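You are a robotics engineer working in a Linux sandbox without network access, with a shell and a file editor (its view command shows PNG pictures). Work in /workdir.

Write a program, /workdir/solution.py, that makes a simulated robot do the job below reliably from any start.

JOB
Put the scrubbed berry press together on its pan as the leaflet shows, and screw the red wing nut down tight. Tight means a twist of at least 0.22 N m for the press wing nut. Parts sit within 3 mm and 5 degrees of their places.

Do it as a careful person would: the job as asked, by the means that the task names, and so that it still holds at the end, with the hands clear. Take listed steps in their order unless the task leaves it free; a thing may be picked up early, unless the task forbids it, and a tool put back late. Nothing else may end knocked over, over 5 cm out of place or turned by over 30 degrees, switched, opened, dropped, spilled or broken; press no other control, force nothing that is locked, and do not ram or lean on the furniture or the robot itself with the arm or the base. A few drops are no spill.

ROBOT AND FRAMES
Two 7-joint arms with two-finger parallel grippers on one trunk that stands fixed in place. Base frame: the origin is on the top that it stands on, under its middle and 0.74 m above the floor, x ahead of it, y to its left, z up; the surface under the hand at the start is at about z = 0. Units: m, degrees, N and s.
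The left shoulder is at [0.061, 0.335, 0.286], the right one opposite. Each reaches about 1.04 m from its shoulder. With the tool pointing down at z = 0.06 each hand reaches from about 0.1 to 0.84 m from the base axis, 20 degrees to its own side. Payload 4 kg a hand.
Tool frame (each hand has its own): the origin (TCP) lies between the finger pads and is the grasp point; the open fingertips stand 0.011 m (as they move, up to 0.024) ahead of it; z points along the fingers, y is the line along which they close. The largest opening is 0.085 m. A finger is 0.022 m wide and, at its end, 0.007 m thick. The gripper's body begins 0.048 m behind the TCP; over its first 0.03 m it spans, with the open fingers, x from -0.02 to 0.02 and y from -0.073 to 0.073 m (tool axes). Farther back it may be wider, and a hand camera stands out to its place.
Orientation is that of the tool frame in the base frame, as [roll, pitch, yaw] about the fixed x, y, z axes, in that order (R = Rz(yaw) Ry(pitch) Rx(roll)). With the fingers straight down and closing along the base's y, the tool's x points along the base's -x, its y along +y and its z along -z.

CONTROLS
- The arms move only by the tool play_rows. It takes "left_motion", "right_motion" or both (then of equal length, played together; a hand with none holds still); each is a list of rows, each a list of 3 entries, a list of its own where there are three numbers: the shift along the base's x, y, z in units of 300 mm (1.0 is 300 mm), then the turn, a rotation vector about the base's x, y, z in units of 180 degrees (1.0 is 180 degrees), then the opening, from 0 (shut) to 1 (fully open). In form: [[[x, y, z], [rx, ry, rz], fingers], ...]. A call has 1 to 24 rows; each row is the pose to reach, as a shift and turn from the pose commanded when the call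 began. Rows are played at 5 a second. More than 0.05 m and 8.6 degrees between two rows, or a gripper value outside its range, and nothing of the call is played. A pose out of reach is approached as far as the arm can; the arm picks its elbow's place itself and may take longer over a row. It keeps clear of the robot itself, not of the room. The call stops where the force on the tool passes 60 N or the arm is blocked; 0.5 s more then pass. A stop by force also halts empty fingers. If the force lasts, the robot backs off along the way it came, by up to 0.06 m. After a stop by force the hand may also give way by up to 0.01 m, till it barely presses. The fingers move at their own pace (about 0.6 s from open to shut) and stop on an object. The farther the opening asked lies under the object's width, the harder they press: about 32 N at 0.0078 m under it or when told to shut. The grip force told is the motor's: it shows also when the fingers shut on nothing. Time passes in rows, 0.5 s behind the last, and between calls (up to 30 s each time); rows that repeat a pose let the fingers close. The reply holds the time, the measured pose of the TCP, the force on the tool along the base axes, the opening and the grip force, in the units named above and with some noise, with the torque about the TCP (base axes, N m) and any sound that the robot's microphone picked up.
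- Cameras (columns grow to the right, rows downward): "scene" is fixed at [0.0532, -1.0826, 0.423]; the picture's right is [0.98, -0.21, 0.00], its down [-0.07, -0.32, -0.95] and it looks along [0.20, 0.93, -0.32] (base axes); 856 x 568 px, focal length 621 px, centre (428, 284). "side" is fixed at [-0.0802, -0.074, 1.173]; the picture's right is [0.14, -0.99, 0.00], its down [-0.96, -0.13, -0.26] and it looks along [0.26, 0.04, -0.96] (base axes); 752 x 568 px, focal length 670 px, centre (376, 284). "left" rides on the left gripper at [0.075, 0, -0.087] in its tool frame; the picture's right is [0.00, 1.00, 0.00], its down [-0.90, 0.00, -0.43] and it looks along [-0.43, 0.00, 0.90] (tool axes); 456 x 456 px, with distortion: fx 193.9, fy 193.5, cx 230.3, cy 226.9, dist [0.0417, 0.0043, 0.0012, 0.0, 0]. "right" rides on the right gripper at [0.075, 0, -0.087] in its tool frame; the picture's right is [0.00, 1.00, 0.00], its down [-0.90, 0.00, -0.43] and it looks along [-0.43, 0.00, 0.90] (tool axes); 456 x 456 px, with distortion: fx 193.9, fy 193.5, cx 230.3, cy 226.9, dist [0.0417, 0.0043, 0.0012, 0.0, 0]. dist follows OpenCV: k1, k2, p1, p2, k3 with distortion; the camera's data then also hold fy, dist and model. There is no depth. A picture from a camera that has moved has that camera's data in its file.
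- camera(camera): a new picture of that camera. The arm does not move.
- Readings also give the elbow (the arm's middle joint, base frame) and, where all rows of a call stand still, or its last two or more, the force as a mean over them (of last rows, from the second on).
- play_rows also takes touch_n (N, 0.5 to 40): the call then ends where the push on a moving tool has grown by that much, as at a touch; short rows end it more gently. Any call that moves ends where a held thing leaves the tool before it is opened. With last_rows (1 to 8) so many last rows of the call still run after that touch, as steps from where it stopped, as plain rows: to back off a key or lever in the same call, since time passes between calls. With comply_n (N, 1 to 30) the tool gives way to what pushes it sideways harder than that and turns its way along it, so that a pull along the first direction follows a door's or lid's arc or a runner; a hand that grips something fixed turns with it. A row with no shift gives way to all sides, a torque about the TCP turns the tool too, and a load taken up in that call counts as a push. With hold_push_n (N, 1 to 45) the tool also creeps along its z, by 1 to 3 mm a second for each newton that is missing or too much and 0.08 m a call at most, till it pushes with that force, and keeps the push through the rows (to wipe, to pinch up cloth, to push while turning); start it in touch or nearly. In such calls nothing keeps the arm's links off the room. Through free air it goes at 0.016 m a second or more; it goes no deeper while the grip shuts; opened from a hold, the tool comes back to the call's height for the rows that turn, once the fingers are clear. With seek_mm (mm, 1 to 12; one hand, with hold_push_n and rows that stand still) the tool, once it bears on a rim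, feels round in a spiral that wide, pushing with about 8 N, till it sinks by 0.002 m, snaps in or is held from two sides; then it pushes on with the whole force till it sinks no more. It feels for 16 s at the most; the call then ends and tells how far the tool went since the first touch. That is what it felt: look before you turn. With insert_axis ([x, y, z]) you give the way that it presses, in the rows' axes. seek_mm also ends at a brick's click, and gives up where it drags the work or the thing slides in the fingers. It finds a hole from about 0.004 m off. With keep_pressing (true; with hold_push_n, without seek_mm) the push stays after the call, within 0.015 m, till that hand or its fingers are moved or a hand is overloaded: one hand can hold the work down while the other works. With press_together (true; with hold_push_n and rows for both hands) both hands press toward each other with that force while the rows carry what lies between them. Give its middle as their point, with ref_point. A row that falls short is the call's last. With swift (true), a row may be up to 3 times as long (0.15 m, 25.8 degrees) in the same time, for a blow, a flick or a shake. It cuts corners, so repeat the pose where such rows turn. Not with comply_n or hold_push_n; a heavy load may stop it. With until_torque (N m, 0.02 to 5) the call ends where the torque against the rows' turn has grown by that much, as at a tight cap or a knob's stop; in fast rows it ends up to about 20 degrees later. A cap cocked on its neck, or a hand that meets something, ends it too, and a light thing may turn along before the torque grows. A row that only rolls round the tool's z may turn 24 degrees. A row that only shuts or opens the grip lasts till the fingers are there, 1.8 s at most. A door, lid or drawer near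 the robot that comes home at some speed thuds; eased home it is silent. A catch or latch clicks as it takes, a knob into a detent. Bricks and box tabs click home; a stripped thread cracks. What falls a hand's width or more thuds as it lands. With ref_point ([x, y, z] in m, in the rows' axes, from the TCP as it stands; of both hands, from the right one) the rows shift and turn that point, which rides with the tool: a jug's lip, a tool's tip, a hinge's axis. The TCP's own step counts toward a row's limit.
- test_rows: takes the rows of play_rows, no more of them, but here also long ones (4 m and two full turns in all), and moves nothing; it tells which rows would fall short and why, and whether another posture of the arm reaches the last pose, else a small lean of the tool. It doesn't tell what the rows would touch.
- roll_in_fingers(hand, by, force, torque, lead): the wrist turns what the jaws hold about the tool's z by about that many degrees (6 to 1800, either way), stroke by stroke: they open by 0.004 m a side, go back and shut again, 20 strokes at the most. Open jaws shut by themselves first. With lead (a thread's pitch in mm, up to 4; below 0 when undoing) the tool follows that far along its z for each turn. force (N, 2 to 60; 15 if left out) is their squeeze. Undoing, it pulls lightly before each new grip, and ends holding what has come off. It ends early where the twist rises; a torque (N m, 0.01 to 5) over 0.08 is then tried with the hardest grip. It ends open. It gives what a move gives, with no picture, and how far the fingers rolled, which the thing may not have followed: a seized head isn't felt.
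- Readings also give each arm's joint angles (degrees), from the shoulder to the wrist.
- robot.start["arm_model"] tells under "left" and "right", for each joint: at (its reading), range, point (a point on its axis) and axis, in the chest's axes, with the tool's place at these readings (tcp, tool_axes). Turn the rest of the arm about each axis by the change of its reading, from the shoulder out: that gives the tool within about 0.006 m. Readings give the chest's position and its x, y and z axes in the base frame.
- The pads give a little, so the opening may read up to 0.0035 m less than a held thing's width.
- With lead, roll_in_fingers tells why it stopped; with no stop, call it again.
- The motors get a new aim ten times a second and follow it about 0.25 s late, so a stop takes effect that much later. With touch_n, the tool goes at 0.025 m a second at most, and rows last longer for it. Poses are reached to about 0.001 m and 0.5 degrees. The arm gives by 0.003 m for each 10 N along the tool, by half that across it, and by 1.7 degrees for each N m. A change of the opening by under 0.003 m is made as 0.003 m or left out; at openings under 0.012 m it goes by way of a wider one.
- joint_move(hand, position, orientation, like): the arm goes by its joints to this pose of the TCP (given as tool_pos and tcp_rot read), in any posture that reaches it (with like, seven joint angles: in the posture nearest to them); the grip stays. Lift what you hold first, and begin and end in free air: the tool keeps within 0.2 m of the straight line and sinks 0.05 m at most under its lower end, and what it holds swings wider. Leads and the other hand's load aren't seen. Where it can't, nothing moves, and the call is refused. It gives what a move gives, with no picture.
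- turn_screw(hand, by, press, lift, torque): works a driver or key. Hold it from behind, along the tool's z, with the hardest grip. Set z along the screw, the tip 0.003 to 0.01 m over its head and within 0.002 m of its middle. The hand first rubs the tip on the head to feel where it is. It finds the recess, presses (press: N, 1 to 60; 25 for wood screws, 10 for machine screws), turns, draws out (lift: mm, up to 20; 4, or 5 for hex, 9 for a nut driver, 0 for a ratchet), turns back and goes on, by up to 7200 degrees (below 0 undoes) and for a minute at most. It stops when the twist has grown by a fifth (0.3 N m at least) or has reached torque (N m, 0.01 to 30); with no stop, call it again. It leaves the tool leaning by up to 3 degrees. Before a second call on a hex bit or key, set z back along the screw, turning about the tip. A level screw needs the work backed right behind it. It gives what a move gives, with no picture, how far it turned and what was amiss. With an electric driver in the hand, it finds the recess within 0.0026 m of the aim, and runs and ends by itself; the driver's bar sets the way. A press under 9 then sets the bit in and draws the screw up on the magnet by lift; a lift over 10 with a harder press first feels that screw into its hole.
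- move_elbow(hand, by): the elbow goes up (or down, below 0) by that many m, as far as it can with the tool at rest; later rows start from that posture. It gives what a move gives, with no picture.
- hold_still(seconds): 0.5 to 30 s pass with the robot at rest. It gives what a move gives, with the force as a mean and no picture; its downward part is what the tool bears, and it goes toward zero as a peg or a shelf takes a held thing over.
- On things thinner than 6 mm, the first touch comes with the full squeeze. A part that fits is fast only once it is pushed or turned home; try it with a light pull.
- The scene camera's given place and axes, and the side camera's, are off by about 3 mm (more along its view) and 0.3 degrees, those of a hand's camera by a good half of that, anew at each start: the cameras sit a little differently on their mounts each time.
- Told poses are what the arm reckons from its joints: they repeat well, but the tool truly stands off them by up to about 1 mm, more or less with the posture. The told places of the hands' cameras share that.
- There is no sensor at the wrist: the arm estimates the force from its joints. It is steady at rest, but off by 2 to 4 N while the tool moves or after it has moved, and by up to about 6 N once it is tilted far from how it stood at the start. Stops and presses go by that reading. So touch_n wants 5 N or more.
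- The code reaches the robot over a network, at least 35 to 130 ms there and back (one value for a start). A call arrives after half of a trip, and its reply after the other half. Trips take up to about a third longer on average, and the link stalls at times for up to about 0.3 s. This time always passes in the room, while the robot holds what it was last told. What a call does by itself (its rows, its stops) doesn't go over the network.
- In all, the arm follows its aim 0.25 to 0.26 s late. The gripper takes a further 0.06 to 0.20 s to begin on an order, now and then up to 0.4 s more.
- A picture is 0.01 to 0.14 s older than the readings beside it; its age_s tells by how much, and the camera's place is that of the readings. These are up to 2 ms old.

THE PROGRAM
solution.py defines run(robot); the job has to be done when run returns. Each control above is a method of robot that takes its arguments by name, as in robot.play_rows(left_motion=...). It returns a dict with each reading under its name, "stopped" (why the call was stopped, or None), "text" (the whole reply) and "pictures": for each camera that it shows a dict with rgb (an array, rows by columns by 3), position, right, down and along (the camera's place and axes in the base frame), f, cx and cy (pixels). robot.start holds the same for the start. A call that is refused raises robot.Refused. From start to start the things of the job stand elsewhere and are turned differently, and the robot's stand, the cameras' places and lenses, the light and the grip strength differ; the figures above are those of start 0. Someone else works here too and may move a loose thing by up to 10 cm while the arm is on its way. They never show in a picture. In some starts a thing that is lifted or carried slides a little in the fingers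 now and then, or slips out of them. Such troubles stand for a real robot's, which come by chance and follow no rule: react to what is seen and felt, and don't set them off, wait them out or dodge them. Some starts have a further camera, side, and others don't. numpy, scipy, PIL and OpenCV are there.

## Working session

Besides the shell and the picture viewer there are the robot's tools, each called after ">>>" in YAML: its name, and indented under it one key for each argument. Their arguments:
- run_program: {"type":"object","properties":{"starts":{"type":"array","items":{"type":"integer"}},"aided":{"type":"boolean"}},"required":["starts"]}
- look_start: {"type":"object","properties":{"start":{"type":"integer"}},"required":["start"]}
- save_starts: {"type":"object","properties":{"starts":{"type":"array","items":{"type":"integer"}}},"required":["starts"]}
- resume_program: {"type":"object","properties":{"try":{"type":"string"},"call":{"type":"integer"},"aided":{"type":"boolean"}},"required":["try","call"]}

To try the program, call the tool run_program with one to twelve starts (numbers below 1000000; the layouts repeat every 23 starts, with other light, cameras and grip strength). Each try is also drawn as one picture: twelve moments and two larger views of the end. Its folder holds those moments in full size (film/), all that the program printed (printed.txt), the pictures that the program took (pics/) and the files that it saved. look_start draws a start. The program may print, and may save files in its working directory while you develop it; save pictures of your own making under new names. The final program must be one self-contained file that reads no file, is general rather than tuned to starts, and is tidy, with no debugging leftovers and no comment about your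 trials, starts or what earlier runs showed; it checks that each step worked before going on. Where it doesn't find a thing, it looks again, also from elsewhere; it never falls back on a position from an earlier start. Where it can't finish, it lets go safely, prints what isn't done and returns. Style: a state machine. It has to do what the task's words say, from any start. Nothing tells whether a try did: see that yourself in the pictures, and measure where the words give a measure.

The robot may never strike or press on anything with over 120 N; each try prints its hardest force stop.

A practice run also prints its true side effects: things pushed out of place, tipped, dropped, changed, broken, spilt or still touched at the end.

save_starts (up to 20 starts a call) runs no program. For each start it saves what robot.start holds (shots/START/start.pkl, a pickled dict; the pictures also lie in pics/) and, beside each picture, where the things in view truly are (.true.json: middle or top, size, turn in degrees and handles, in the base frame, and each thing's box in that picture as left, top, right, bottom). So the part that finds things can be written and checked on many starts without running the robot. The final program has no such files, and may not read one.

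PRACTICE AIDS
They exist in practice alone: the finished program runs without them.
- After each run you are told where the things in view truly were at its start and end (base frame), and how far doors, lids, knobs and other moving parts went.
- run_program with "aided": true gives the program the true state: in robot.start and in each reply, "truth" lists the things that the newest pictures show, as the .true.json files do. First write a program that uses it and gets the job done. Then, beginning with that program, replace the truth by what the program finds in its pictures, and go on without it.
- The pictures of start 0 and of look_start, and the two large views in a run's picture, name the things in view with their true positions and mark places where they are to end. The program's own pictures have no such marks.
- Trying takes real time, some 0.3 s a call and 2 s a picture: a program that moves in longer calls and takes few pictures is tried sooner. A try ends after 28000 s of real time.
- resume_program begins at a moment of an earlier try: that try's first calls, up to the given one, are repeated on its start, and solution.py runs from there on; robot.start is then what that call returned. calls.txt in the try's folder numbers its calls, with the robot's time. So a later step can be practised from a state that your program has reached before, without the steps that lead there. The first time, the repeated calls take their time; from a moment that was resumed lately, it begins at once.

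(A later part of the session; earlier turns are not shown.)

```bash
cd /workdir; cat src/a_head.py src/b_kin.py src/c_shapes.py
```

```text
"""Assembles the berry press on its pan and screws the wing nut down.

The parts are found with the hand cameras by fitting their known shapes to the
edges in the pictures. Each grasp is planned on a model of the arms and of what
stands on the table. A state machine (class Job) takes the parts in the
leaflet's order and checks each one before it goes on.

Lengths are in metres and angles in degrees, joint angles in radians.
"""
import itertools
from collections import Counter
from contextlib import suppress
from dataclasses import dataclass, field, replace
from functools import cache, cached_property

import cv2
import numpy as np
from scipy.spatial import cKDTree
from scipy.spatial.transform import Rotation

UP = np.array([0.0, 0.0, 1.0])


# ---------------------------------------------------------------- poses

def shift(x=0.0, y=0.0, z=0.0):
    pose = np.eye(4)
    pose[:3, 3] = x, y, z
    return pose


def turn(axis, degrees):
    i, j = {"x": (1, 2), "y": (2, 0), "z": (0, 1)}[axis]
    cos, sin = np.cos(np.radians(degrees)), np.sin(np.radians(degrees))
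    pose = np.eye(4)
    pose[[i, i, j, j], [i, j, i, j]] = cos, -sin, sin, cos
    return pose


def inverse(pose):
    return np.linalg.inv(pose)


def apply(pose, points):
    return np.asarray(points) @ pose[:3, :3].T + pose[:3, 3]


def nudged(pose, change):
    """The pose shifted and turned about its own origin, in the outer frame's axes."""
    new = pose.copy()
    new[:3, :3] = Rotation.from_rotvec(change[3:], degrees=True).as_matrix() @ pose[:3, :3]
    new[:3, 3] += change[:3]
    return new


def swivelled(pose, pivot, twist):
    """The pose turned about the point pivot by the rotation vector twist."""
    return nudged(shift(*pivot), np.append(np.zeros(3), twist)) @ shift(*-np.array(pivot)) @ pose


def difference(goal, start):
    """The change that nudges start onto goal."""
    twist = Rotation.from_matrix(goal[..., :3, :3] @ np.swapaxes(start[..., :3, :3], -1, -2))
    return np.concatenate([goal[..., :3, 3] - start[..., :3, 3], twist.as_rotvec(degrees=True)], axis=-1)


def length(vectors):
    return np.sqrt(np.einsum("...i,...i", vectors, vectors))


def unit(vectors):
    return vectors / np.maximum(length(vectors), 1e-12)[..., None]


def wrapped(degrees, period=360.0):
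    return (degrees + period / 2) % period - period / 2


def heading(vector):
    return np.degrees(np.arctan2(vector[1], vector[0]))


def angle_between(a, b):
    return np.degrees(np.arccos(np.clip(unit(a) @ unit(b), -1, 1)))


def first(items):
    return items[0]


def aimed(azimuth, tilt=0.0):
    """A tool that points down, then swung by tilt toward azimuth, its camera on that side."""
    return turn("z", azimuth) @ turn("y", -tilt) @ turn("x", 180)


# ---------------------------------------------------------------- the robot's body

FULL_OPENING = 0.085


def fingertip(opening):
    """How far the fingertips stand ahead of the TCP."""
    return np.sqrt(0.0572 ** 2 - (opening / 2 - 0.0052) ** 2) - 0.0325


def hand_spheres(opening):
    """The gripper, its camera and the wrist as spheres (x, y, z, radius) in the tool frame."""
    y, tip, share = opening / 2, fingertip(opening), opening / FULL_OPENING
    knee = (0.007, y + 0.025, tip - 0.047, 0.008)
    quarter = [(0.007, y + 0.0035, tip - 0.004, 0.004), (0.0, y + 0.0035, tip - 0.004, 0.004),
               *np.linspace((0.004, y + 0.007, tip - 0.013, 0.007), (0.004, y + 0.007, tip - 0.033, 0.007), 3),
               *np.linspace(knee, (0.007, 0.058 + 0.006 * share, -0.062 - 0.026 * share, 0.008), 5),
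               *np.linspace((0.012, y + 0.008, tip - 0.046, 0.008), (0.012, 0.013, -0.079, 0.008), 5)]
    half = [(0, 0.012, -0.068, 0.02), (0, 0.024, -0.088, 0.02), (0.024, 0.012, -0.112, 0.015),
            (-0.044, 0.011, -0.093, 0.015), (-0.044, 0.011, -0.11, 0.015), (0.062, 0.028, -0.155, 0.022)]
    middle = [(0.084, 0, -0.099, 0.019), (0.055, 0, -0.113, 0.01), (0.062, 0, -0.155, 0.022),
              (0, 0, -0.125, 0.04), (0, 0, -0.16, 0.042), (0, 0, -0.2, 0.045), (0, 0, -0.25, 0.055)]
    half += [(side * x, y, z, radius) for x, y, z, radius in quarter for side in (-1, 1)]
    return np.array(middle + [(x, side * y, z, radius) for x, y, z, radius in half for side in (-1, 1)])


class Kinematics:
    """One arm's joints. The methods work on many postures (rows of joint angles) at once."""

    LINK_RADIUS = 0.065

    def __init__(self, start, hand):
        model = start["arm_model"][hand]
        chest = np.eye(4)
        chest[:3, :3], chest[:3, 3] = np.transpose(start["chest axes"]), start["chest position"]
        tool = np.eye(4)
        tool[:3, :3] = Rotation.from_matrix(np.transpose(model["tool_axes"])).as_matrix()
        tool[:3, 3] = model["tcp"]
        self.tool = chest @ tool
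        self.zero = np.radians(model["at"])
        self.low, self.high = np.radians(model["range"]).T
        self.points = apply(chest, model["point"])
        self.axes = unit(np.array(model["axis"]) @ chest[:3, :3].T)
        self.skews = np.array([np.cross(np.eye(3), axis) for axis in self.axes])
        self.shoulder = self.points[1]

    def chain(self, postures):
        """The tool's pose, and a point and the axis of each joint."""
        count = len(postures)
        angles = (postures - self.zero)[:, :, None, None]
        turns = np.eye(3) + np.sin(angles) * self.skews + (1 - np.cos(angles)) * (self.skews @ self.skews)
        frames = np.tile(np.eye(4), (count, 7, 1, 1))
        frames[..., :3, :3] = turns
        frames[..., :3, 3] = self.points - np.einsum("njab,jb->nja", turns, self.points)
        for joint in range(1, 7):
            frames[:, joint] = frames[:, joint - 1] @ frames[:, joint]
        points = np.einsum("njab,jb->nja", frames[..., :3, :3], self.points) + frames[..., :3, 3]
        return frames[:, 6] @ self.tool, points, np.einsum("njab,jb->nja", frames[..., :3, :3], self.axes)

    def pose(self, posture):
        return self.chain(posture[None])[0][0]

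    def follow(self, postures, goals, steps):
        """Postures that reach the goals with the least joint motion, as the arm does in rows."""
        for _ in range(steps):
            tools, points, axes = self.chain(postures)
            error = difference(goals, tools)
            error[:, 3:] = np.radians(error[:, 3:])
            columns = np.concatenate([np.cross(axes, tools[:, None, :3, 3] - points), axes], axis=2)
            damped = columns.transpose(0, 2, 1) @ columns + 1e-4 * np.eye(6)
            step = (columns @ np.linalg.solve(damped, error[..., None]))[..., 0]
            postures = postures + step / np.maximum(1, np.abs(step).max(axis=1) / 0.5)[:, None]
        return postures

    def reaches(self, postures, goals):
        error = difference(goals, self.chain(postures)[0])
        return (length(error[:, :3]) < 0.002) & (length(error[:, 3:]) < 1.0)

    def leeway(self, postures):
        """Degrees to the nearest joint limit."""
        return np.degrees(np.minimum(postures - self.low, self.high - postures).min(axis=1))

    def solutions(self, goals, swivels=(-50, 0, 50)):
        """Elbow-up postures for the goals, and which goal each one reaches."""
        which, swivel = np.array(list(itertools.product(range(len(goals)), swivels))).T
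        goals = goals[which]
        reach = length(self.tool[:3, 3] - self.points[5])
        wrists = goals[:, :3, 3] - reach * goals[:, :3, 2]
        postures = np.tile(np.radians([0.0, 25, 0, 100, 0, 55, 0]), (len(goals), 1))
        postures[:, 0] = np.radians(self.axes[0, 2] * heading((wrists - self.shoulder).T) + swivel)
        postures[:, 2] = np.radians(swivel)
        for _ in range(12):
            _, points, axes = self.chain(postures)
            columns = np.cross(axes, points[:, 5:6] - points)[:, [0, 1, 3]]
            damped = columns @ columns.transpose(0, 2, 1) + 1e-3 * np.eye(3)
            step = np.linalg.solve(damped, columns @ (wrists - points[:, 5])[..., None])[..., 0]
            postures[:, [0, 1, 3]] += np.clip(step, -0.4, 0.4)
        for joint in (4, 5, 6):
            tools, _, axes = self.chain(postures)
            axis, column = axes[:, joint], 0 if joint == 6 else 2
            now, wanted = np.cross(axis, tools[:, :3, column]), np.cross(axis, goals[:, :3, column])
            postures[:, joint] += np.arctan2((np.cross(now, wanted) * axis).sum(1), (now * wanted).sum(1))
        flipped = postures * [1, 1, 1, 1, 1, -1, 1] + [0, 0, 0, 0, np.pi, 0, np.pi]
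        goals, which = np.concatenate([goals, goals]), np.concatenate([which, which])
        postures = wrapped(self.follow(np.concatenate([postures, flipped]), goals, 3), 2 * np.pi)
        good = self.reaches(postures, goals) & (self.leeway(postures) > 3)
        return postures[good], which[good]

    def spheres(self, postures, carried):
        """The hand's and the links' spheres; carried holds those that ride with the tool."""
        tools, points, _ = self.chain(postures)
        carried = np.broadcast_to(carried, (len(postures),) + carried.shape[-2:])
        hand = carried.copy()
        hand[..., :3] = carried[..., :3] @ tools[:, :3, :3].transpose(0, 2, 1) + tools[:, None, :3, 3]
        shoulder, elbow, wrist = points[:, 1:2], points[:, 3:4], points[:, 5:6]
        centres = np.concatenate([shoulder + np.linspace(0, 1, 7)[:, None] * (elbow - shoulder),
                                  elbow + np.linspace(0.2, 1, 5)[:, None] * (wrist - elbow)], axis=1)
        return hand, np.pad(centres, ((0, 0), (0, 0), (0, 1)), constant_values=self.LINK_RADIUS)


# ---------------------------------------------------------------- shapes

EDGE_SPACING = 0.0025


def segment(a, b):
    """Points along an edge, each followed by the edge's direction."""
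    a, b = np.asarray(a, float), np.asarray(b, float)
    count = int(np.clip(length(b - a) / EDGE_SPACING, 2, 40))
    shares = np.arange(1, count)[:, None] / count
    return np.hstack([a + shares * (b - a), np.tile(unit(b - a), (count - 1, 1))])


def circle(centre, radius, u=(1, 0, 0), v=(0, 1, 0)):
    angles = np.linspace(0, 2 * np.pi, int(np.clip(2 * np.pi * radius / EDGE_SPACING, 28, 96)), endpoint=False)
    cos, sin = np.cos(angles)[:, None], np.sin(angles)[:, None]
    return np.hstack([centre + radius * (cos * u + sin * v), cos * v - sin * u])


def outside(*gaps):
    """The signed distance to a solid, from the signed distances to its slabs."""
    return np.sqrt(sum(np.maximum(gap, 0) ** 2 for gap in gaps)) + np.minimum(np.maximum.reduce(gaps), 0)


class Tube:
    """A round tube or disc about the z axis."""

    def __init__(self, inner, outer, bottom, top, at=(0.0, 0.0)):
        self.inner, self.outer, self.bottom, self.top, self.at = inner, outer, bottom, top, at
        self.rims = [circle(np.array([*at, z]), radius) for radius in (inner, outer) if radius for z in (bottom, top)]

    def distance(self, points):
        radius, z = np.hypot(points[..., 0] - self.at[0], points[..., 1] - self.at[1]), points[..., 2]
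        across = np.maximum(radius - self.outer, self.inner - radius) if self.inner else radius - self.outer
        return outside(across, np.maximum(z - self.top, self.bottom - z))

    def edges(self, eye):
        to_eye = eye[:2] - self.at
        if length(to_eye) <= self.outer:
            return self.rims
        sides = np.arctan2(to_eye[1], to_eye[0]) + np.array([-1, 1]) * np.arccos(self.outer / length(to_eye))
        feet = self.at + self.outer * np.column_stack([np.cos(sides), np.sin(sides)])
        return self.rims + [segment([*foot, self.bottom], [*foot, self.top]) for foot in feet]


class Octagon:
    """An eight-sided tube about the z axis, measured to its flats; one flat faces x."""

    def __init__(self, inner, outer, bottom, top):
        self.inner, self.outer, self.bottom, self.top = inner, outer, bottom, top
        half = np.tan(np.pi / 8)
        self.rims = [segment(*apply(turn("z", angle), [(flat, -half * flat, z), (flat, half * flat, z)]))
                     for flat in (inner, outer) for z in (bottom, top) for angle in range(0, 360, 45)]

    def distance(self, points):
        x, y, z = np.abs(points[..., 0]), np.abs(points[..., 1]), points[..., 2]
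        flat = np.maximum(np.maximum(x, y), (x + y) / np.sqrt(2))
        return outside(np.maximum(flat - self.outer, self.inner - flat), np.maximum(z - self.top, self.bottom - z))

    def edges(self, eye):
        return self.rims


class Block:
    def __init__(self, size, pose):
        self.half, self.to_local = np.array(size) / 2, inverse(pose)
        corners = np.array(list(itertools.product((-1, 1), repeat=3)))
        self.rims = [segment(*apply(pose, [a * self.half, b * self.half]))
                     for a, b in itertools.combinations(corners, 2) if (a != b).sum() == 1]

    def distance(self, points):
        return outside(*np.moveaxis(np.abs(apply(self.to_local, points)) - self.half, -1, 0))

    def edges(self, eye):
        return self.rims


class Rod:
    def __init__(self, a, b, radius):
        self.a, self.b, self.radius = np.array(a, float), np.array(b, float), radius

    def distance(self, points):
        span = self.b - self.a
        share = np.clip((points - self.a) @ span / (span @ span), 0, 1)
        return length(points - self.a - share[..., None] * span) - self.radius

    def edges(self, eye):
        side = self.radius * unit(np.cross(self.b - self.a, eye - self.a))
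        return [segment(self.a + offset, self.b + offset) for offset in (side, -side)]


class Ball:
    def __init__(self, centre, radius):
        self.centre, self.radius = np.array(centre, float), radius

    def distance(self, points):
        return length(points - self.centre) - self.radius

    def edges(self, eye):
        _, u, v = np.linalg.svd((eye - self.centre)[None])[2]
        return [circle(self.centre, self.radius, u, v)]


class Shape:
    """A union of solids. Its edges are theirs, unless others are given."""

    def __init__(self, *solids, edges=None):
        self.solids, self.fixed_edges = solids, edges
        self.hulls = [np.vstack([edge[:, :3] for eye in 5 * np.eye(3) + 0.1 for edge in solid.edges(eye)])
                      for solid in solids]
        self.points = np.vstack(self.hulls)
        self.middle = (self.points.min(axis=0) + self.points.max(axis=0)) / 2
        self.radius = length(self.points - self.middle).max()

    def distance(self, points):
        return np.minimum.reduce([solid.distance(points) for solid in self.solids])

    def edges(self, eye):
        return self.fixed_edges or [edge for solid in self.solids for edge in solid.edges(eye)]
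```

```bash
cd /workdir; cat src/d_view.py src/e_parts.py
```

```text
# ---------------------------------------------------------------- pictures and edge fitting

RAY_STEPS = np.concatenate([np.geomspace(0.001, 0.01, 6, endpoint=False), np.arange(0.01, 0.21, 0.004)])


def lookup(image, pixels):
    """The image's values at pixels of any array shape; zero outside."""
    flat = np.ascontiguousarray(np.clip(pixels, -9, 9000), np.float32).reshape(-1, 2)
    grid = np.pad(flat, ((0, -len(flat) % 512 or 512), (0, 0))).reshape(-1, 512, 2)
    values = cv2.remap(image, grid, None, cv2.INTER_LINEAR).reshape((-1,) + image.shape[2:])
    return values[:len(flat)].reshape(pixels.shape[:-1] + image.shape[2:])


def blurred(image, sigma):
    return cv2.GaussianBlur(image, (0, 0), sigma)


def hand_outlines(opening):
    """The corners of convex pieces that cover the gripper, in the tool frame."""
    y, tip = opening / 2, fingertip(opening)
    sections = [[(0.011, y, y + 0.008, tip), (0.011, y, y + 0.014, tip - 0.038)],
                [(0.014, y + 0.001, y + 0.016, tip - 0.036), (0.02, y + 0.001, y + 0.035, tip - 0.046)],
                [(0.02, y + 0.001, y + 0.035, tip - 0.044), (0.02, 0.006, 0.08, -0.075)],
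                [(0.009, 0, 0.022, -0.048), (0.016, 0, 0.035, -0.068)]]
    return [np.array([(x, side * y, z) for half, near, far, z in piece for x in (-half, half) for y in (near, far)])
            for piece in sections for side in (-1, 1)]


def camera_pose(picture):
    pose = np.eye(4)
    axes = np.column_stack([picture["right"], picture["down"], picture["along"]])
    pose[:3, :3], pose[:3, 3] = Rotation.from_matrix(axes).as_matrix(), picture["position"]
    return pose


@dataclass
class Lens:
    """A hand camera: its place on the tool and its colour cast."""
    mount: np.ndarray
    cast: np.ndarray = field(default_factory=lambda: np.zeros(2))


class View:
    """A picture of a hand camera."""

    def __init__(self, picture, lens, tool, opening):
        self.lens, self.tool = lens, tool
        self.focal = np.array([picture["f"], picture.get("fy", picture["f"])])
        self.centre = np.array([picture["cx"], picture["cy"]]) - 0.25
        self.distortion = np.array(picture.get("dist", np.zeros(5)), float)
        self.image = blurred(picture["rgb"].astype(np.float32), 0.6)
        self.clear = self.uncovered(apply(self.tool, corners) for corners in hand_outlines(opening))
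        self.lines = self._line_directions()

    def uncovered(self, hulls):
        """1 at the pixels that none of the convex hulls covers, else 0."""
        mask = np.zeros(self.image.shape[:2], np.uint8)
        mask[3:-3, 3:-3] = 1
        for corners in hulls:
            corners = corners[(corners - self.eye) @ self.camera[:3, 2] > 0.005]
            if len(corners):
                cv2.fillConvexPoly(mask, cv2.convexHull(self.project(corners).round().astype(np.int32)), 0)
        return cv2.erode(mask, np.ones((5, 5))).astype(np.float32)

    def free_of(self, bodies):
        """1 at the pixels that show neither the hand nor any of the bodies, else 0."""
        return self.clear * self.uncovered(apply(body.pose, hull) for body in bodies for hull in body.shape.hulls)

    def _line_directions(self):
        """For each pixel the doubled angle of its gradient, as a vector that nears length 1 on a distinct edge."""
        level = blurred(self.image.mean(axis=2), 3)[..., None] + 25
        dx, dy = (cv2.Sobel(self.image, cv2.CV_32F, *order) / (8 * level) for order in ((1, 0), (0, 1)))
        doubled = blurred(np.dstack([(dx * dx - dy * dy).mean(axis=2), (2 * dx * dy).mean(axis=2)]), 0.7)
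        return doubled / (length(doubled)[..., None] + 0.02 ** 2)

    @cached_property
    def busy(self):
        """For each pixel how much edge there is about it (0 to 1)."""
        return blurred(length(self.lines), 1.5)

    @cached_property
    def glints(self):
        """Near 1 about small bright spots, else 0."""
        grey = self.image.mean(axis=2)
        ground = cv2.morphologyEx(grey, cv2.MORPH_OPEN, cv2.getStructuringElement(cv2.MORPH_ELLIPSE, (21, 21)))
        ground = np.maximum(ground, cv2.medianBlur(grey.astype(np.uint8), 41))
        return cv2.dilate(np.clip((grey / (ground + 1) - 1.05) / 0.25, 0, 1), np.ones((7, 7)))

    @cached_property
    def holes(self):
        """Near 1 on small dark dots, else 0."""
        grey = np.log(self.image.mean(axis=2) + 8)
        xx, yy, xy = (cv2.Sobel(grey, cv2.CV_32F, *order) / 4 for order in ((2, 0), (0, 2), (1, 1)))
        least_curvature = (xx + yy) / 2 - np.hypot((xx - yy) / 2, xy)
        return np.clip((least_curvature - 0.012) / 0.02, 0, 1)

    @property
    def camera(self):
        return self.tool @ self.lens.mount

    @property
    def eye(self):
        return self.camera[:3, 3]

    def project(self, points):
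        camera = self.camera
        local = (points - camera[:3, 3]) @ camera[:3, :3]
        x, y = np.moveaxis(np.clip(local[..., :2] / np.maximum(local[..., 2:], 1e-4), -4, 4), -1, 0)
        k1, k2, p1, p2, k3 = self.distortion
        r2 = x * x + y * y
        radial = 1 + r2 * (k1 + r2 * (k2 + r2 * k3))
        bent = np.stack([x * radial + 2 * p1 * x * y + p2 * (r2 + 2 * x * x),
                         y * radial + 2 * p2 * x * y + p1 * (r2 + 2 * y * y)], axis=-1)
        return bent * self.focal + self.centre

    def hues(self, points):
        """How much redder than green and how much greener than blue the points look; the table has (0, 0)."""
        return -np.diff(np.log(lookup(self.image, self.project(points)) + 8), axis=-1) - self.lens.cast

    def sees(self, points):
        return lookup(self.clear, self.project(points)) > 0.99

    def outline(self, points, directions):
        """Where edge points fall in the picture, and the edges' normals there."""
        pixels = self.project(points)
        along = unit(self.project(points + 1e-4 * directions) - pixels)
        return pixels, along[..., ::-1] * [1, -1]

    def agreement(self, pixels, normals):
        """Near 1 where the picture has an edge with that normal, about 0 on blank or cluttered ground."""
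        x, y = normals[..., 0], normals[..., 1]
        found = lookup(self.lines, pixels)
        return found[..., 0] * (x * x - y * y) + found[..., 1] * 2 * x * y

    def nearest_edges(self, pixels, normals, reach):
        """How far along each normal the picture's edge lies, in pixels, and how distinct it is (0 to 1)."""
        offsets = np.arange(-reach - 1, reach + 1.01, 0.5)
        probes = pixels[:, None] + offsets[:, None] * normals[:, None]
        along = (normals[:, ::-1] * [1, -1])[:, None]
        profile = sum(lookup(self.image, probes + step * along) for step in (-1, 0, 1)) / 3
        slope = length(profile[:, 2:] - profile[:, :-2]) / (np.sqrt(3) * (profile.mean(axis=(1, 2))[:, None] + 25))
        before, here, after, offsets = slope[:, :-2], slope[:, 1:-1], slope[:, 2:], offsets[2:-2]
        merit = ((here >= before) & (here > after)) * here / (here + 0.06) * np.exp(-(offsets / reach) ** 2)
        best = np.arange(len(pixels)), merit.argmax(axis=1)
        before, here, after = before[best], here[best], after[best]
        fine = np.clip(0.25 * (before - after) / np.minimum(before + after - 2 * here, -1e-9), -0.25, 0.25)
        return offsets[best[1]] + fine, (merit[best] > 0) * here ** 2 / (here ** 2 + 0.025 ** 2)


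@dataclass(eq=False)
class Body:
    """A shape at a pose."""
    shape: Shape
    pose: np.ndarray

    @property
    def middle(self):
        return apply(self.pose, self.shape.middle)

    @property
    def points(self):
        return apply(self.pose, self.shape.points)

    @property
    def upright(self):
        return angle_between(self.pose[:3, 2], UP) < 4

    def distance(self, points, within=np.inf):
        """The signed distance to the body; where that is surely over within, only a lower bound."""
        distances = length(points - self.middle) - self.shape.radius
        near = distances < within
        if near.any():
            distances[near] = self.shape.distance(apply(inverse(self.pose), points[near]))
        return distances

    def visible_edges(self, view, others=(), masked=True):
        """The edge points that the view can tell apart, with their directions, in the body's own frame."""
        eye = view.eye
        curves = self.shape.edges(apply(inverse(self.pose), eye))
        edges, owner = np.vstack(curves), np.repeat(np.arange(len(curves)), [len(curve) for curve in curves])
        points = apply(self.pose, edges[:, :3])
        keep = np.flatnonzero(view.sees(points) | (not masked))
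        for body in (self, *others):
            to_eye = eye - points[keep]
            rays = points[keep, None] + RAY_STEPS[:, None] * unit(to_eye)[:, None]
            depth = -0.0002 if body is self else np.minimum(RAY_STEPS / 4 - 0.001, 0.0015)
            blocked = (body.distance(rays, 0.002) < depth) & (RAY_STEPS < length(to_eye)[:, None])
            keep = keep[~blocked.any(axis=1)]
        edges, owner, points = edges[keep], owner[keep], points[keep]
        pixels, normals = view.outline(points, edges[:, 3:] @ self.pose[:3, :3].T)
        a, b = cKDTree(pixels).query_pairs(4.0, output_type="ndarray").T
        merging = ((owner[a] != owner[b]) & (np.abs((normals[a] * normals[b]).sum(1)) > 0.9)
                   & (np.abs(((pixels[a] - pixels[b]) * normals[a]).sum(1)) < 2.0))
        ranges = length(points - eye)
        return np.delete(edges, np.where(ranges[a] > ranges[b], a, b)[merging], axis=0)


def fit_edges(sightings, place, spread, reaches):
    """The parameters, near zero by about their spread, that lay a body's edges onto the pictures' edges.

    sightings holds pairs of a view and the edges to be found in it. place(parameters, view) gives the body's
    pose for that view, and reaches tells for each round how many pixels away an edge is looked for.
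    """
    spread = np.array(spread, float)
    sightings = [(view, edges) for view, edges in sightings if len(edges)]
    values = np.zeros(len(spread))
    for reach in reaches if sightings else ():
        slopes, offsets, weights = [], [], []
        for view, edges in sightings:
            pose = place(values * spread, view)
            pixels, normals = view.outline(apply(pose, edges[:, :3]), edges[:, 3:] @ pose[:3, :3].T)
            offset, weight = view.nearest_edges(pixels, normals, reach)
            moved = [view.project(apply(place((values + step) * spread, view), edges[:, :3]))
                     for step in 0.01 * np.eye(len(spread))]
            slopes.append(((np.array(moved) - pixels) * normals).sum(axis=2).T / 0.01)
            offsets.append(offset)
            weights.append(weight * (lookup(view.clear, pixels) > 0.99))
        slopes, offsets, weights = np.vstack(slopes), np.concatenate(offsets), np.concatenate(weights)
        step = np.zeros(len(spread))
        for scale in (reach, reach / 2, reach / 3, reach / 3):
            weighted = slopes.T * (weights / (1 + ((offsets - slopes @ step) / scale) ** 2) ** 2)
            step = np.linalg.solve(weighted @ slopes + np.eye(len(spread)), weighted @ offsets - values)
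        values += step
    return values * spread


def support(body, views, others=()):
    """How well the pictures bear the body out (1 at best), and on how many edge points that rests."""
    scores = [np.zeros(0)]
    for view in views:
        edges = body.visible_edges(view, others)
        scores.append(view.agreement(*view.outline(apply(body.pose, edges[:, :3]), edges[:, 3:] @ body.pose[:3, :3].T)))
    scores = np.concatenate(scores)
    return scores.sum() / (len(scores) + 5), len(scores)


def refined(body, views, spread, others=(), reaches=(4, 3, 2), axes=np.eye(3)):
    """The body moved onto its edges in the pictures; spread says how far it may shift and turn on each of the axes."""
    spread = np.array(spread, float)
    free = np.flatnonzero(spread)
    for rounds in (reaches, (2, 1.5, 1.5)):
        start = body.pose @ shift(*body.shape.middle)

        def place(values, _view=None):
            change = np.zeros(6)
            change[free] = values
            return nudged(start, (change.reshape(2, 3) @ axes.T).ravel()) @ shift(*-body.shape.middle)

        sightings = [(view, body.visible_edges(view, others)) for view in views]
        body = Body(body.shape, place(fit_edges(sightings, place, spread[free], rounds)))
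    return body


# ---------------------------------------------------------------- the press and its parts

FLOOR = 0.055
RING_TOP = 0.0686
SPINDLE_TOP = 0.19
OUTLET = 0.090
POCKET = 0.056
POCKET_TURNS = [turn("z", angle) for angle in range(0, 360, 45)]

# The pan's frame lies on the table under the spindle, its x axis toward the outlet.
SPINDLE = Tube(0, 0.007, FLOOR, SPINDLE_TOP)
PAN = Shape(
    Tube(0, 0.115, 0.046, FLOOR), Tube(0.108, 0.115, FLOOR, 0.0703), Octagon(0.0463, 0.0663, FLOOR, RING_TOP), SPINDLE,
    Tube(0, 0.014, 0.015, FLOOR, at=(OUTLET, 0)),
    *[Block(size, turn("z", angle) @ shift(*middle)) for angle in (60, 180, 300)
      for size, middle in (((0.05, 0.026, 0.01), (0.116, 0, 0.005)), ((0.03, 0.016, 0.044), (0.102, 0, 0.022)))],
    edges=[circle([0, 0, 0.0703], 0.1078)] + [
        segment(*apply(turned, [(flat, -half, RING_TOP), (flat, half, RING_TOP)])) for turned in POCKET_TURNS
        for flat, half in ((0.0462, 0.017), (0.0502, 0.016), (0.0615, 0.016), (0.0663, 0.025))])

# The leaflet's frame lies under the middle of its lower edge, its x axis toward the back.
SHEET = Block((0.002, 0.42, 0.297), shift(z=0.003) @ turn("y", 30) @ shift(z=0.1485))
LEAFLET = Shape(SHEET, Block((0.19, 0.42, 0.002), shift(0.1, 0, 0.001)),
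                Block((0.08, 0.3, 0.15), shift(0.15, 0, 0.075)), edges=SHEET.rims)

TRUNK = Shape(Tube(0, 0.052, 0, 0.047), Tube(0, 0.042, 0, 0.085),
              Block((0.19, 0.054, 0.024), shift(-0.016, 0.006, 0.091)),
              Rod((0, 0, 0.1), (-0.155, 0, 0.72), 0.018), Ball((-0.11, 0, 0.83), 0.15))

RACK_BLOCK = Block((0.128, 0.184, 0.022), shift(z=0.011))
SLOTS = [shift(x, y, 0.006) for x in (-0.033, 0.033) for y in (-0.069, -0.023, 0.023, 0.069)]
SLOT_DEPTH = 0.016
# A stave stands straight in its slot, or leans as far as the slot's play lets it.
LEANS = np.array([shift(z=0.008) @ turn("x", angle) @ shift(z=-0.008) for angle in (0, -7.5, 7.5)])


def stave_block(pose=np.eye(4)):
    return Block((0.036, 0.01, 0.095), pose @ shift(z=0.0475))


def rack_shape(staves):
    """The rack with its staves (for each slot a pose in the rack's frame, or None) and the empty slots' mouths."""
    mouths = [Block((0.038, 0.012, 0), slot @ shift(z=SLOT_DEPTH)) for slot in SLOTS]
    return Shape(RACK_BLOCK, *[mouth if pose is None else stave_block(pose) for mouth, pose in zip(mouths, staves)])


RACK = rack_shape([None] * len(SLOTS))
LUGS = [Block((0.004, 0.028, 0.024), shift(x, 0, 0.032)) for x in (-0.063, 0.063)]
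SIEVE_MIDDLE = np.array([0, 0, 0.024])
ON_ITS_SIDE = shift(0, 0, 0.0139) @ turn("y", 96) @ shift(z=-0.0165)
FACE_DOWN = shift(-0.0475, 0, 0.005) @ turn("y", 90) @ turn("z", 90)
ON_EDGE = shift(-0.0475, 0, 0.018) @ turn("y", 90)
ON_ITS_HUB = shift(-0.015, 0, 0.0155) @ turn("y", 90) @ turn("z", 90)
# Let go on the rim of its hub like this, the nut tips onto its foot.
ON_ITS_RIM = turn("x", 30) @ shift(y=0.0155)


@dataclass(eq=False)
class Grip:
    """The tool's pose in a part's frame, the part's width between the pads, and how much wider they are opened."""
    pose: np.ndarray
    width: float
    play: float


def grips(width, lowest, depth, tilts, at=(0.0, 0.0), azimuths=(0,), rest=np.eye(4), play=0.02):
    """Grips, tilted about the closing line, on a part that has the pose rest.

    The pads reach down to lowest, and their point depth behind the fingertips lies over the point at.
    """
    heights = lowest + depth * np.cos(np.radians(tilts)) + 0.011 * np.abs(np.sin(np.radians(tilts)))
    back = shift(z=depth - fingertip(width))
    return [Grip(inverse(rest) @ shift(*at, height) @ aimed(azimuth, tilt) @ back, width, play)
            for tilt, height in zip(tilts, heights) for azimuth in azimuths]


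def lying_stave_grips(tilt):
    return [grip for width, lowest, rest in ((0.036, 0.0015, FACE_DOWN), (0.01, 0.015, ON_EDGE))
            for x in (0, 0.03, -0.03) for grip in grips(width, lowest, 0.004, (tilt,), (x, 0), (0, 180), rest)]


@dataclass(eq=False)
class Kind:
    """A kind of thing.

    Its hue is as View.hues gives it. A turn by period about its z axis leaves it the same (0: any turn).
    A body of the kind counts as seen from the support sure on. Its grips are listed best first; the spare ones serve
    only to stand it where it can be gripped anew. lying holds its poses on the bench when toppled, its top toward x,
    and with the lying grips it can be laid down another way.
    """
    name: str
    shape: Shape
    hue: tuple
    period: int = 0
    sure: float = 0.5
    grips: list = field(default_factory=list)
    spare_grips: list = field(default_factory=list)
    lying: tuple = ()
    lying_grips: list = field(default_factory=list)

    @property
    def turns(self):
        return np.array([turn("z", angle) for angle in range(0, 360, self.period or 15)])


METAL = (0.0, 0.0)
STRAINER = Kind(
    "strainer", Shape(Tube(0, 0.0095, 0, 0.012), Tube(0, 0.0145, 0.012, 0.014), Tube(0, 0.0125, 0.014, 0.033)),
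    METAL, 0, 0.3, grips(0.025, 0.0165, 0.01, (0, -20, 20, 40, 55, -40)), grips(0.025, 0.0165, 0.006, (65, -40, 75)),
    (ON_ITS_SIDE,), grips(0.025, 0.003, 0.008, (0, 30), (0.008, 0), (0, 180), ON_ITS_SIDE))
DRAIN_PLATE = Kind(
    "drain plate", Shape(Tube(0.00775, 0.045, 0, 0.0035), Tube(0.00775, 0.0115, 0.0035, 0.02)),
    METAL, 0, 0.5, grips(0.023, 0.0045, 0.009, (50, 56, -42, 0, 14)), grips(0.023, 0.0045, 0.004, (64,)))
PRESS_PLATE = Kind(
    "press plate", Shape(Tube(0.0125, 0.045, 0, 0.016), Tube(0.0125, 0.025, 0.016, 0.03)),
    (0.15, 0.17), 0, 0.55, grips(0.05, 0.017, 0.01, (40, 50, -38, 0, 20)), grips(0.05, 0.017, 0.004, (60, 70)))
SPACER = Kind(
    "spacer", Shape(Tube(0.00775, 0.027, 0, 0.022)),
    (0.26, 0.21), 0, 0.55, grips(0.054, 0.002, 0.01, (40, 25, 50, 0, -35)), grips(0.054, 0.005, 0.004, (56, 64)))
STAVE = Kind(
    "stave", Shape(stave_block()),
    (0.2, 0.29), 180, 0.3, grips(0.01, 0.077, 0.009, (0,)) + grips(0.01, 0.072, 0.01, (-20, 20, -35, 35, 50)),
    grips(0.036, 0.0015, 0.002, (-40, -30), (0.03, 0), rest=FACE_DOWN)
    + grips(0.036, 0.0015, 0.002, (45, 55), (0.03, 0), (180,), FACE_DOWN) + lying_stave_grips(35),
    (FACE_DOWN, ON_EDGE), lying_stave_grips(0))
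HOOP = Kind(
    "hoop", Shape(Octagon(0.054, 0.065, 0.017, 0.0205), Octagon(0.062, 0.065, 0, 0.017), *LUGS),
    METAL, 180, 0.45, grips(0.004, 0.0235, 0.01, (0, 20, -20, 35, -35), (0.063, 0), (90, -90)),
    [grip for angle in (45, 90, 135)
     for grip in grips(0.011, 0.004, 0.01, (0,), (0.0595, 0), (90, -90), turn("z", angle))])
COLLAR = Kind(
    "collar", Shape(Tube(0.00775, 0.022, 0, 0.01)),
    (0.24, 0.9), 0, 0.5, grips(0.044, 0.001, 0.005, (0,)) + grips(0.044, 0.001, 0.012, (35, 50, -35)),
    grips(0.044, 0.001, 0.003, (54, 60)))
NUT = Kind(
    "wing nut", Shape(Tube(0.0075, 0.0155, 0, 0.03),
                      *[Rod((side * 0.016, 0, 0.022), (side * 0.04, 0, 0.022), 0.006) for side in (-1, 1)],
                      *[Ball((side * 0.0455, 0, 0.022), 0.0095) for side in (-1, 1)]),
    (0.8, 0.08), 180, 0.45, grips(0.031, 0.008, 0.01, (0,)),
    grips(0.031, 0.008, 0.01, (20, -20, 40, 55), play=0.012) + grips(0.031, 0.016, 0.006, (0,), play=0.008)
    + grips(0.012, 0.015, 0.007, (0,), (0.0265, 0), (0, 180), play=0.008)
    + grips(0.03, 0.022, 0.005, (0, 20, -20), (0, 0), (90, -90), ON_ITS_HUB),
    (ON_ITS_HUB,), grips(0.031, 0.0095, 0.006, (0, 20, 40), (-0.013, 0), (0,), ON_ITS_HUB))
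FULL_RACK = Kind(
    "stave rack", Shape(RACK_BLOCK, *map(stave_block, SLOTS),
                        edges=[edge for edge in RACK_BLOCK.rims if edge[:, 2].min() > 0.02]), (0.19, 0.24), 180)


@dataclass(eq=False)
class Seat:
    """Where a part is put, in the pan's frame, and the height at which its origin first meets its guide.

    A part that sinks the rest of the way by itself may be let go as much as short above; the nut is screwed that far.
    """
    kind: Kind
    pose: np.ndarray
    entry: float
    any_turn: bool = False
    short: float = 0.0


STAVE_TOP = FLOOR + 0.095
# In the leaflet's order.
SEATS = [Seat(STRAINER, shift(OUTLET, 0, FLOOR - 0.012), FLOOR),
         Seat(DRAIN_PLATE, shift(z=FLOOR), SPINDLE_TOP, short=0.003),
         Seat(PRESS_PLATE, shift(z=FLOOR + 0.004), SPINDLE_TOP, short=0.003),
         *[Seat(SPACER, shift(z=FLOOR + 0.034 + 0.022 * below), SPINDLE_TOP, short=0.003) for below in range(3)],
         *[Seat(STAVE, turned @ shift(POCKET, 0, FLOOR) @ turn("z", 90), RING_TOP) for turned in POCKET_TURNS],
         Seat(HOOP, shift(z=STAVE_TOP - 0.017) @ turn("z", 90), STAVE_TOP),
         Seat(COLLAR, shift(z=FLOOR + 0.1), SPINDLE_TOP, short=0.003),
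         Seat(NUT, shift(z=FLOOR + 0.11), SPINDLE_TOP, any_turn=True, short=0.011)]
```

```bash
cd /workdir; cat src/f_find.py
```

```text
# ---------------------------------------------------------------- finding things

def grid(centre, half, spacing, z=0.0):
    """Points of a level square or oblong about centre."""
    steps = [np.arange(-count, count + 1) * spacing for count in np.round(np.broadcast_to(half, 2) / spacing)]
    return np.stack(np.meshgrid(centre[0] + steps[0], centre[1] + steps[1], [z], indexing="ij"), axis=-1)[:, :, 0]


def placement(body, offsets, line_maps, others=(), samples=100):
    """The body shifted by that of the offsets which best fits the line maps (one for each view), and its score."""
    total, count = np.zeros(len(offsets)), np.full(len(offsets), 0.3 * samples)
    for view, lines in line_maps.items():
        edges = body.visible_edges(view, others, masked=False)
        edges = edges[::len(edges) // samples + 1]
        points = apply(body.pose, edges[:, :3])
        x, y = view.outline(points, edges[:, 3:] @ body.pose[:3, :3].T)[1].T
        pixels = view.project(points + offsets[:, None])
        found, clear = lookup(lines, pixels), lookup(view.clear, pixels)
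        total += ((found[..., 0] * (x * x - y * y) + found[..., 1] * 2 * x * y) * clear).sum(axis=1)
        count += clear.sum(axis=1)
    scores = total / count
    return scores.max(), Body(body.shape, shift(*offsets[scores.argmax()]) @ body.pose)


def best_placement(shape, poses, half, spacing, views, others=(), axes=np.eye(3)):
    """The body that fits the pictures best, of those at the poses or up to half off them along the first two axes."""
    offsets = grid((0, 0), half, spacing).reshape(-1, 3) @ axes.T
    line_maps = {view: blurred(view.lines, max(1.0, 0.5 * spacing * view.focal[0] / length(view.eye - poses[0][:3, 3])))
                 for view in views}
    return max((placement(Body(shape, pose), offsets, line_maps, others) for pose in poses), key=first)[1]


def relocated(body, views, others, turning=3.0, within=0.003):
    """The body where the views show it, if that is within a short way of its pose. It may turn about the upright."""
    body = best_placement(body.shape, [body.pose], within, 0.001, views, others)
    return refined(body, views, (0.002, 0.002, 0, 0, 0, turning), others, reaches=(3, 2))


def leaned(stave, slot, views, others):
    """The pose of the stave in its slot. It is taken to lean as before, unless the views clearly show otherwise."""
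    poses = (slot @ STAVE.turns[:, None] @ LEANS).reshape(-1, 4, 4)
    poses = sorted(poses, key=lambda pose: np.abs(pose - stave.pose).sum())
    before = support(Body(stave.shape, poses[0]), views, others)[0]
    if before > 0.5:
        return poses[0]
    score, pose = max(((support(Body(stave.shape, pose), views, others)[0], pose) for pose in poses[1:3]), key=first)
    return pose if score > max(before + 0.15, 0.4) else poses[0]


def nearest_views(point, views, count=6):
    return sorted((view for view in views if view.sees(point)), key=lambda view: length(view.eye - point))[:count]


def learn_cast(view):
    """Takes the colour of the bare table, which fills most of the view, as neutral."""
    points = grid((0.28, view.eye[1]), (0.26, 0.4), 0.01).reshape(-1, 3)
    view.lens.cast = view.lens.cast + np.median(view.hues(points[view.sees(points)]), axis=0)


def find_pan(views):
    """The pan with its outlet on any of the ring's flats, or None."""
    points = grid((0.35, 0.0), (0.4, 0.7), 0.005, 0.06)
    votes = sum(view.sees(points) * np.where(view.hues(points)[..., 0] < -0.12, 1.0, -1.0) for view in views)
    disc = length(grid((0, 0), 0.14, 0.005))
    kernel = np.select([disc < 0.11, (disc > 0.125) & (disc < 0.14)], [1.0, -1.0])
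    match = cv2.filter2D(np.sign(votes), -1, kernel, borderType=cv2.BORDER_CONSTANT)
    x, y, _ = points[np.unravel_index(match.argmax(), match.shape)]
    pan = best_placement(PAN, [shift(x, y) @ turn("z", angle) for angle in range(160, 205, 5)], 0.033, 0.003, views)
    pan = refined(pan, views, (0.005, 0.005, 0, 0, 0, 4))
    score, count = support(pan, views)
    return pan if score > 0.3 and count > 150 else None


def sighted_pan(pan, view, others=()):
    """The pan where this one view shows it, which shares the errors of the hand that took the view."""
    pan = best_placement(PAN, [pan.pose], 0.007, 0.001, [view], others)
    return refined(pan, [view], (0.002, 0.002, 0.002, 0, 0, 0.5), others, reaches=(2.5, 2, 2))


def calibrate(lens, pan, views):
    """Learns where the camera truly sits from views of the pan from several sides; gives the pan."""
    slopes = np.vstack([np.hstack([np.eye(3, 2), -view.tool[:3, :3]]) for view in views])
    offsets = np.concatenate([sighted_pan(pan, view).middle - pan.middle for view in views])
    found = np.linalg.solve(slopes.T @ slopes + np.diag([0, 0, 0.02, 0.02, 0.02]), slopes.T @ offsets)
    pan, lens.mount = Body(PAN, shift(*found[:2]) @ pan.pose), shift(*found[2:]) @ lens.mount
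    for reaches in ((3, 2, 2), (1.5, 1.5)):
        def moved(values, start=pan.pose):
            return nudged(start, [values[0], values[1], 0, 0, 0, values[2]])

        def place(values, view):
            return view.camera @ inverse(nudged(np.eye(4), values[3:])) @ inverse(view.camera) @ moved(values)

        found = fit_edges([(view, pan.visible_edges(view)) for view in views], place,
                          (0.002, 0.002, 3, 0.002, 0.002, 0.002, 0.05, 0.05, 0.1), reaches)
        pan, lens.mount = Body(PAN, moved(found)), lens.mount @ nudged(np.eye(4), found[3:])
    return pan


def turn_to_outlet(pan, views):
    """The turn that makes the pan's x axis point to the hole in its floor, or None. Stains have less contrast."""
    patch = grid((OUTLET, 0), 0.008, 0.002, FLOOR).reshape(-1, 3)
    greys = np.array([[lookup(view.image, view.project(apply(pan.pose @ turned, patch))).mean(axis=1) for view in views]
                      for turned in POCKET_TURNS])
    contrasts = np.median(greys.std(axis=2) / (greys.mean(axis=2) + 1), axis=1)
    return POCKET_TURNS[contrasts.argmax()] if contrasts.max() > 1.5 * np.sort(contrasts)[-2] else None


def find_leaflet(views, pan):
    """The leaflet on its stand behind the pan, or None."""
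    centre = pan.pose[:3, 3] + [0.22, 0, 0]
    views = nearest_views(centre, views, 8)
    poses = [shift(*centre) @ turn("z", angle) for angle in range(-15, 16, 3)]
    leaflet = best_placement(LEAFLET, poses, (0.12, 0.36), 0.01, views)
    leaflet = refined(leaflet, views, (0.01, 0.01, 0, 0, 0, 3), reaches=(6, 4, 3))
    return leaflet if support(leaflet, views)[0] > 0.5 else None


def tinted(kind, view, points):
    return length(view.hues(points) - kind.hue) < 0.06 + 0.2 * length(np.array(kind.hue))


def likeness(kind, views, cells, others, glinting):
    """In what share of the views each cell looks like the kind. Metal is as grey as the bench, but not blank."""
    votes, count = np.zeros(cells.shape[:2]), np.full(cells.shape[:2], 0.3)
    for view in views:
        pixels = view.project(cells)
        weight = lookup(view.free_of(others), pixels) * np.clip(unit(view.eye - cells)[..., 2] * 2 - 0.8, 0, 1)
        alike = tinted(kind, view, cells)
        if kind.hue == METAL:
            alike = alike * lookup(view.glints if glinting else view.busy, pixels)
        votes += weight * alike
        count += weight
    return votes / count


def patches(kind, views, centre, half, others, lying=False):
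    """Places on the bench about centre that look like the kind, each after its merit; the best first.

    A standing strainer is best known by the glint on its top.
    """
    spacing, glinting = 0.004, kind is STRAINER and not lying
    cells = grid(centre, half, spacing, 0.034 if glinting else min(kind.shape.middle[2], 0.02))
    radius = kind.shape.radius if lying else length(kind.shape.points[:, :2]).max()
    inside = length(grid((0, 0), 1.5 * radius + 0.008, spacing)) < radius
    kernel = inside / inside.sum() - 0.5 * ~inside / (~inside).sum()
    match = cv2.filter2D(likeness(kind, views, cells, others, glinting), -1, kernel, borderType=cv2.BORDER_CONSTANT)
    while match.max() > 0.03:
        cell = cells[np.unravel_index(match.argmax(), match.shape)]
        yield match.max(), cell
        match[length(cells - cell) < 1.3 * radius + 0.01] = 0


def tinted_share(kind, body, views, others):
    points = body.middle + 0.7 * (body.points - body.middle)
    shown = np.array([lookup(view.free_of(others), view.project(points)) for view in views])
    return (shown * [tinted(kind, view, points) for view in views]).sum() / (shown.sum() + 1)


def overlap(body, others):
    """How deep the body lies in any of the others."""
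    return -min(other.distance(body.points, 0.01).min() for other in others)


def turned_to_lugs(hoop, views, others):
    """The pose of the hoop that has its lugs on the right two of its eight flats."""
    lugs = Shape(*hoop.shape.solids, edges=[edge for lug in LUGS for edge in lug.rims if edge[:, 2].max() > 0.022])
    return max((hoop.pose @ turn("z", angle) for angle in range(0, HOOP.period, 45)),
               key=lambda pose: support(Body(lugs, pose), views, others)[0])


def candidates(kind, views, centre, half, others, count, lying=False):
    """Up to count bodies of the kind that stand, or lie, on the bench about centre; the likeliest first."""
    rest, period, found = kind.lying[0] if lying else np.eye(4), 360 if lying else kind.period, []
    within = 0.012 + length(kind.shape.points[:, :2]).max() / 5
    for merit, cell in itertools.islice(patches(kind, views, centre, half, others), count + 3):
        near = nearest_views(cell, views)
        poses = [shift(*cell[:2]) @ turn("z", angle) @ rest for angle in range(0, period or 1, 9)]
        body = best_placement(kind.shape, poses, within, 0.003, near, others)
        body = refined(body, near, (0.004, 0.004, 0, 0, 0, 5 * bool(kind.period)), others)
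        if kind is HOOP:
            body.pose = turned_to_lugs(body, near, others)
        if overlap(body, others) < 0.007 and tinted_share(kind, body, near, others) > 0.3:
            score, points = support(body, near, others)
            found.append((score * points / (points + 60) + 0.6 * merit, body))
    return [body for score, body in sorted(found, key=first, reverse=True) if score > kind.sure + 0.15][:count]


def sieve_wall(views, centre, others):
    """The middle of the holed wall that a lying strainer near centre turns upward, and the heading of its axis.

    The holes fill a band that is longer about the axis than along it. Without enough holes, both are None.
    """
    cells = grid(centre, 0.04, 0.001, 0.024)
    holes = np.mean([lookup(view.holes * view.free_of(others), view.project(cells)) for view in views], axis=0)
    density = blurred(holes, 5)
    if density.max() < 0.06:
        return None, None
    middle = cells[np.unravel_index(density.argmax(), density.shape)]
    band = length(cells - middle) < 0.015
    return middle, heading(np.linalg.eigh(np.cov(cells[band][:, :2].T, aweights=holes[band]))[1][:, 0])


def lying_strainer(views, centre, others):
    """The strainer if near views show it on its side about centre, else None. Its edges alone would mislead."""
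    middle, axis = sieve_wall(views, centre, others)
    if middle is None:
        return None
    rest = shift(*-apply(ON_ITS_SIDE, SIEVE_MIDDLE)[:2]) @ ON_ITS_SIDE
    poses = [shift(*middle[:2]) @ turn("z", axis + flip + angle) @ rest
             for flip in (0, 180) for angle in range(-21, 22, 3)]
    return best_placement(STRAINER.shape, poses, 0.001, 0.001, views, others)


def unexplained_lines(view, others):
    """The view's line map without the edges of the known bodies."""
    mask = np.ones(view.clear.shape, np.float32)
    for body in others:
        for pixel in view.project(apply(body.pose, body.visible_edges(view, others)[:, :3])).round().astype(int):
            cv2.circle(mask, pixel.tolist(), 2, 0, -1)
    return blurred(view.lines * mask[..., None], 1.5)


def laid_down(kind, body):
    """The body laid exactly on the bench if it lies about so, else None."""
    for lying in kind.lying:
        laid = Body(body.shape, shift(*body.middle[:2]) @ turn("z", heading(body.pose[:2, 2])) @ lying)
        if laid.distance(body.points).max() < 0.0035:
            return laid
    return None


def polished(body, views, others):
    """The long body moved to the best pose close by. A plain fit may lay it on the wrong ones of its parallel edges."""
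    axes, line_maps = body.pose[:3, :3], {view: blurred(view.lines, 1) for view in views}
    offsets = 0.002 * np.array(list(itertools.product(range(-2, 3), range(-2, 3), range(-8, 9, 2)))) @ axes.T
    poses = [swivelled(body.pose, body.middle, axes @ twist)
             for twist in itertools.product((-4, 0, 4), (-4, 0, 4), range(-40, 41, 10))]
    _, body = max((placement(Body(body.shape, pose), offsets, line_maps, samples=60) for pose in poses), key=first)
    return refined(body, views, (0.002,) * 3 + (3,) * 3, others, reaches=(3, 2))


def toppled(kind, views, foot, others):
    """Bodies of the kind that lie or lean near where its foot came down, each with its foot toward that point.

    The foot may be wedged in a slot, and so lie inside the shape of the rack.
    """
    shape, spacing = kind.shape, 0.005
    cells = np.stack([grid(foot, 0.15, spacing, z) for z in np.arange(spacing, 0.17, spacing)], axis=2)
    tints = np.array([tinted(kind, view, cells) for view in views])
    alike = (tints & [view.sees(cells) for view in views]).sum(axis=0)
    unlike = (~tints & [lookup(view.free_of(others), view.project(cells)) > 0.99 for view in views]).sum(axis=0)
    room = (alike >= 2) & (unlike <= (alike > 2)) & (np.min([body.distance(cells, 0.01) for body in others], 0) > 0)
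    middles, padded = np.argwhere(room[..., :24]), np.pad(room, 10)
    line_maps = {view: unexplained_lines(view, others) for view in views}
    core, found = np.array([(x, 0, z) for x in (-0.01, 0.01) for z in (-0.038, 0, 0.038)]), []
    for tilt, roll in itertools.product((2, *range(10, 91, 10)), np.arange(0, 180, 22.5)):
        for yaw in np.arange(0, 360 if tilt < 90 else 180, 10 / np.sin(np.radians(tilt))):
            attitude = turn("z", yaw) @ turn("y", tilt) @ turn("z", roll)
            steps = np.round(apply(attitude, core) / spacing).astype(int) + 10
            places = cells[tuple(middles[padded[tuple((middles[:, None] + steps).T)].all(axis=0)].T)]
            if len(places):
                centre = places.mean(axis=0)
                body = Body(shape, shift(*centre) @ attitude @ shift(*-shape.middle))
                found.append(placement(body, places - centre, line_maps, samples=30))
    bodies = [refined(body, views, (0.004,) * 3 + (10,) * 3, others, reaches=(4, 3, 3, 2))
              for _, body in sorted(found, key=first, reverse=True)[:12]]
    bodies.sort(key=lambda body: -support(body, views, others)[0])
    for body in bodies + [polished(body, views, others) for body in bodies[:5]]:
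        if length(apply(body.pose, 2 * shape.middle) - foot * [1, 1, 0]) < length(body.pose[:3, 3] - foot * [1, 1, 0]):
            body.pose = body.pose @ shift(*2 * shape.middle) @ turn("x", 180)
        body = laid_down(kind, body) or body
        if body.points[:, 2].min() > -0.005 and overlap(Body(shape, body.pose @ shift(z=0.008)), others) < 0.009:
            yield body


def likeliest(kind, bodies, views, others, favoured=()):
    """That of the bodies which the views bear out best, or None if they bear out none. The favoured need less."""
    scores = [(score * count / (count + 20) + 0.1 * (body in favoured), body)
              for body in (*bodies, *favoured) for score, count in [support(body, views, others)]]
    score, body = max(scores, key=first, default=(0, None))
    return body if score > (0.5 if kind is STAVE else kind.sure) else None


def swung(body, view, pivot):
    """The held body as the view shows it: it may have swung about the pivot, where the pads hold it."""
    axes = view.tool[:3, :3]
    poses = [swivelled(body.pose, pivot, angle * axes[:, 1]) for angle in range(-20, 21, 2)]
    found = best_placement(body.shape, poses, 0.003, 0.0015, [view], axes=axes[:, [0, 2, 1]])
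    bodies = [refined(start, [view], (0.001, 0, 0.001, 0, 1.5, 0), reaches=(3, 2), axes=axes)
              for start in (body, found)]
    return bodies[int(support(bodies[1], [view])[0] > support(bodies[0], [view])[0] + 0.08)]


def sagged(hoop, view, pivot):
    """The held hoop as the view shows it: if the pads have no more than the end of its lug, its far side sags."""
    axis, slides = unit(np.cross(UP, hoop.middle - pivot)), np.arange(-0.016, 0.017, 0.001)[:, None]
    poses, line_maps = [swivelled(hoop.pose, pivot, angle * axis) for angle in range(-4, 13)], {view: view.lines}
    _, found = max((placement(Body(hoop.shape, pose), slides * pose[:3, 2], line_maps) for pose in poses), key=first)
    found = refined(found, [view], (0.0005, 0.0005, 0.002, 1, 1, 0.5), reaches=(3, 2))
    askew = angle_between(found.pose[:3, 2], hoop.pose[:3, 2]) > 2
    return found if askew and support(found, [view])[0] > support(hoop, [view])[0] + 0.03 else hoop


def cocked(hoop, views, others):
    """The ways in which a hoop that seems to sit on the staves could be caught on their tops, fitted to the views."""
    poses = [swivelled(np.eye(4), apply(turned, (-0.06, 0, 0.017)), -8 * turned[:3, 1]) for turned in POCKET_TURNS]
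    return [refined(Body(hoop.shape, hoop.pose @ pose), views, (0.002, 0.002, 0.001, 1, 1, 1), others)
            for pose in poses + [shift(z=0.017)]]


def slid(body, view):
    """The held body as the view shows it: it may have slid down between the pads."""
    edges = body.visible_edges(view)
    points = apply(body.pose, edges[:, :3])
    pixels, normals = view.outline(points, edges[:, 3:] @ body.pose[:3, :3].T)
    telling = np.minimum(((view.project(points - 0.001 * UP) - pixels) * normals).sum(axis=1) ** 2, 0.25)
    drops = np.arange(-0.001, 0.025, 0.0005)
    pixels = view.project(points - drops[:, None, None] * UP)
    weights = telling * lookup(view.clear, pixels)
    scores = (view.agreement(pixels, normals) * weights).sum(axis=1) / (weights.sum(axis=1) + 0.3)
    best = (scores - 0.12 * np.minimum(np.abs(drops) / 0.003, 1)).argmax()
    return Body(body.shape, shift(z=-drops[best]) @ body.pose)
```

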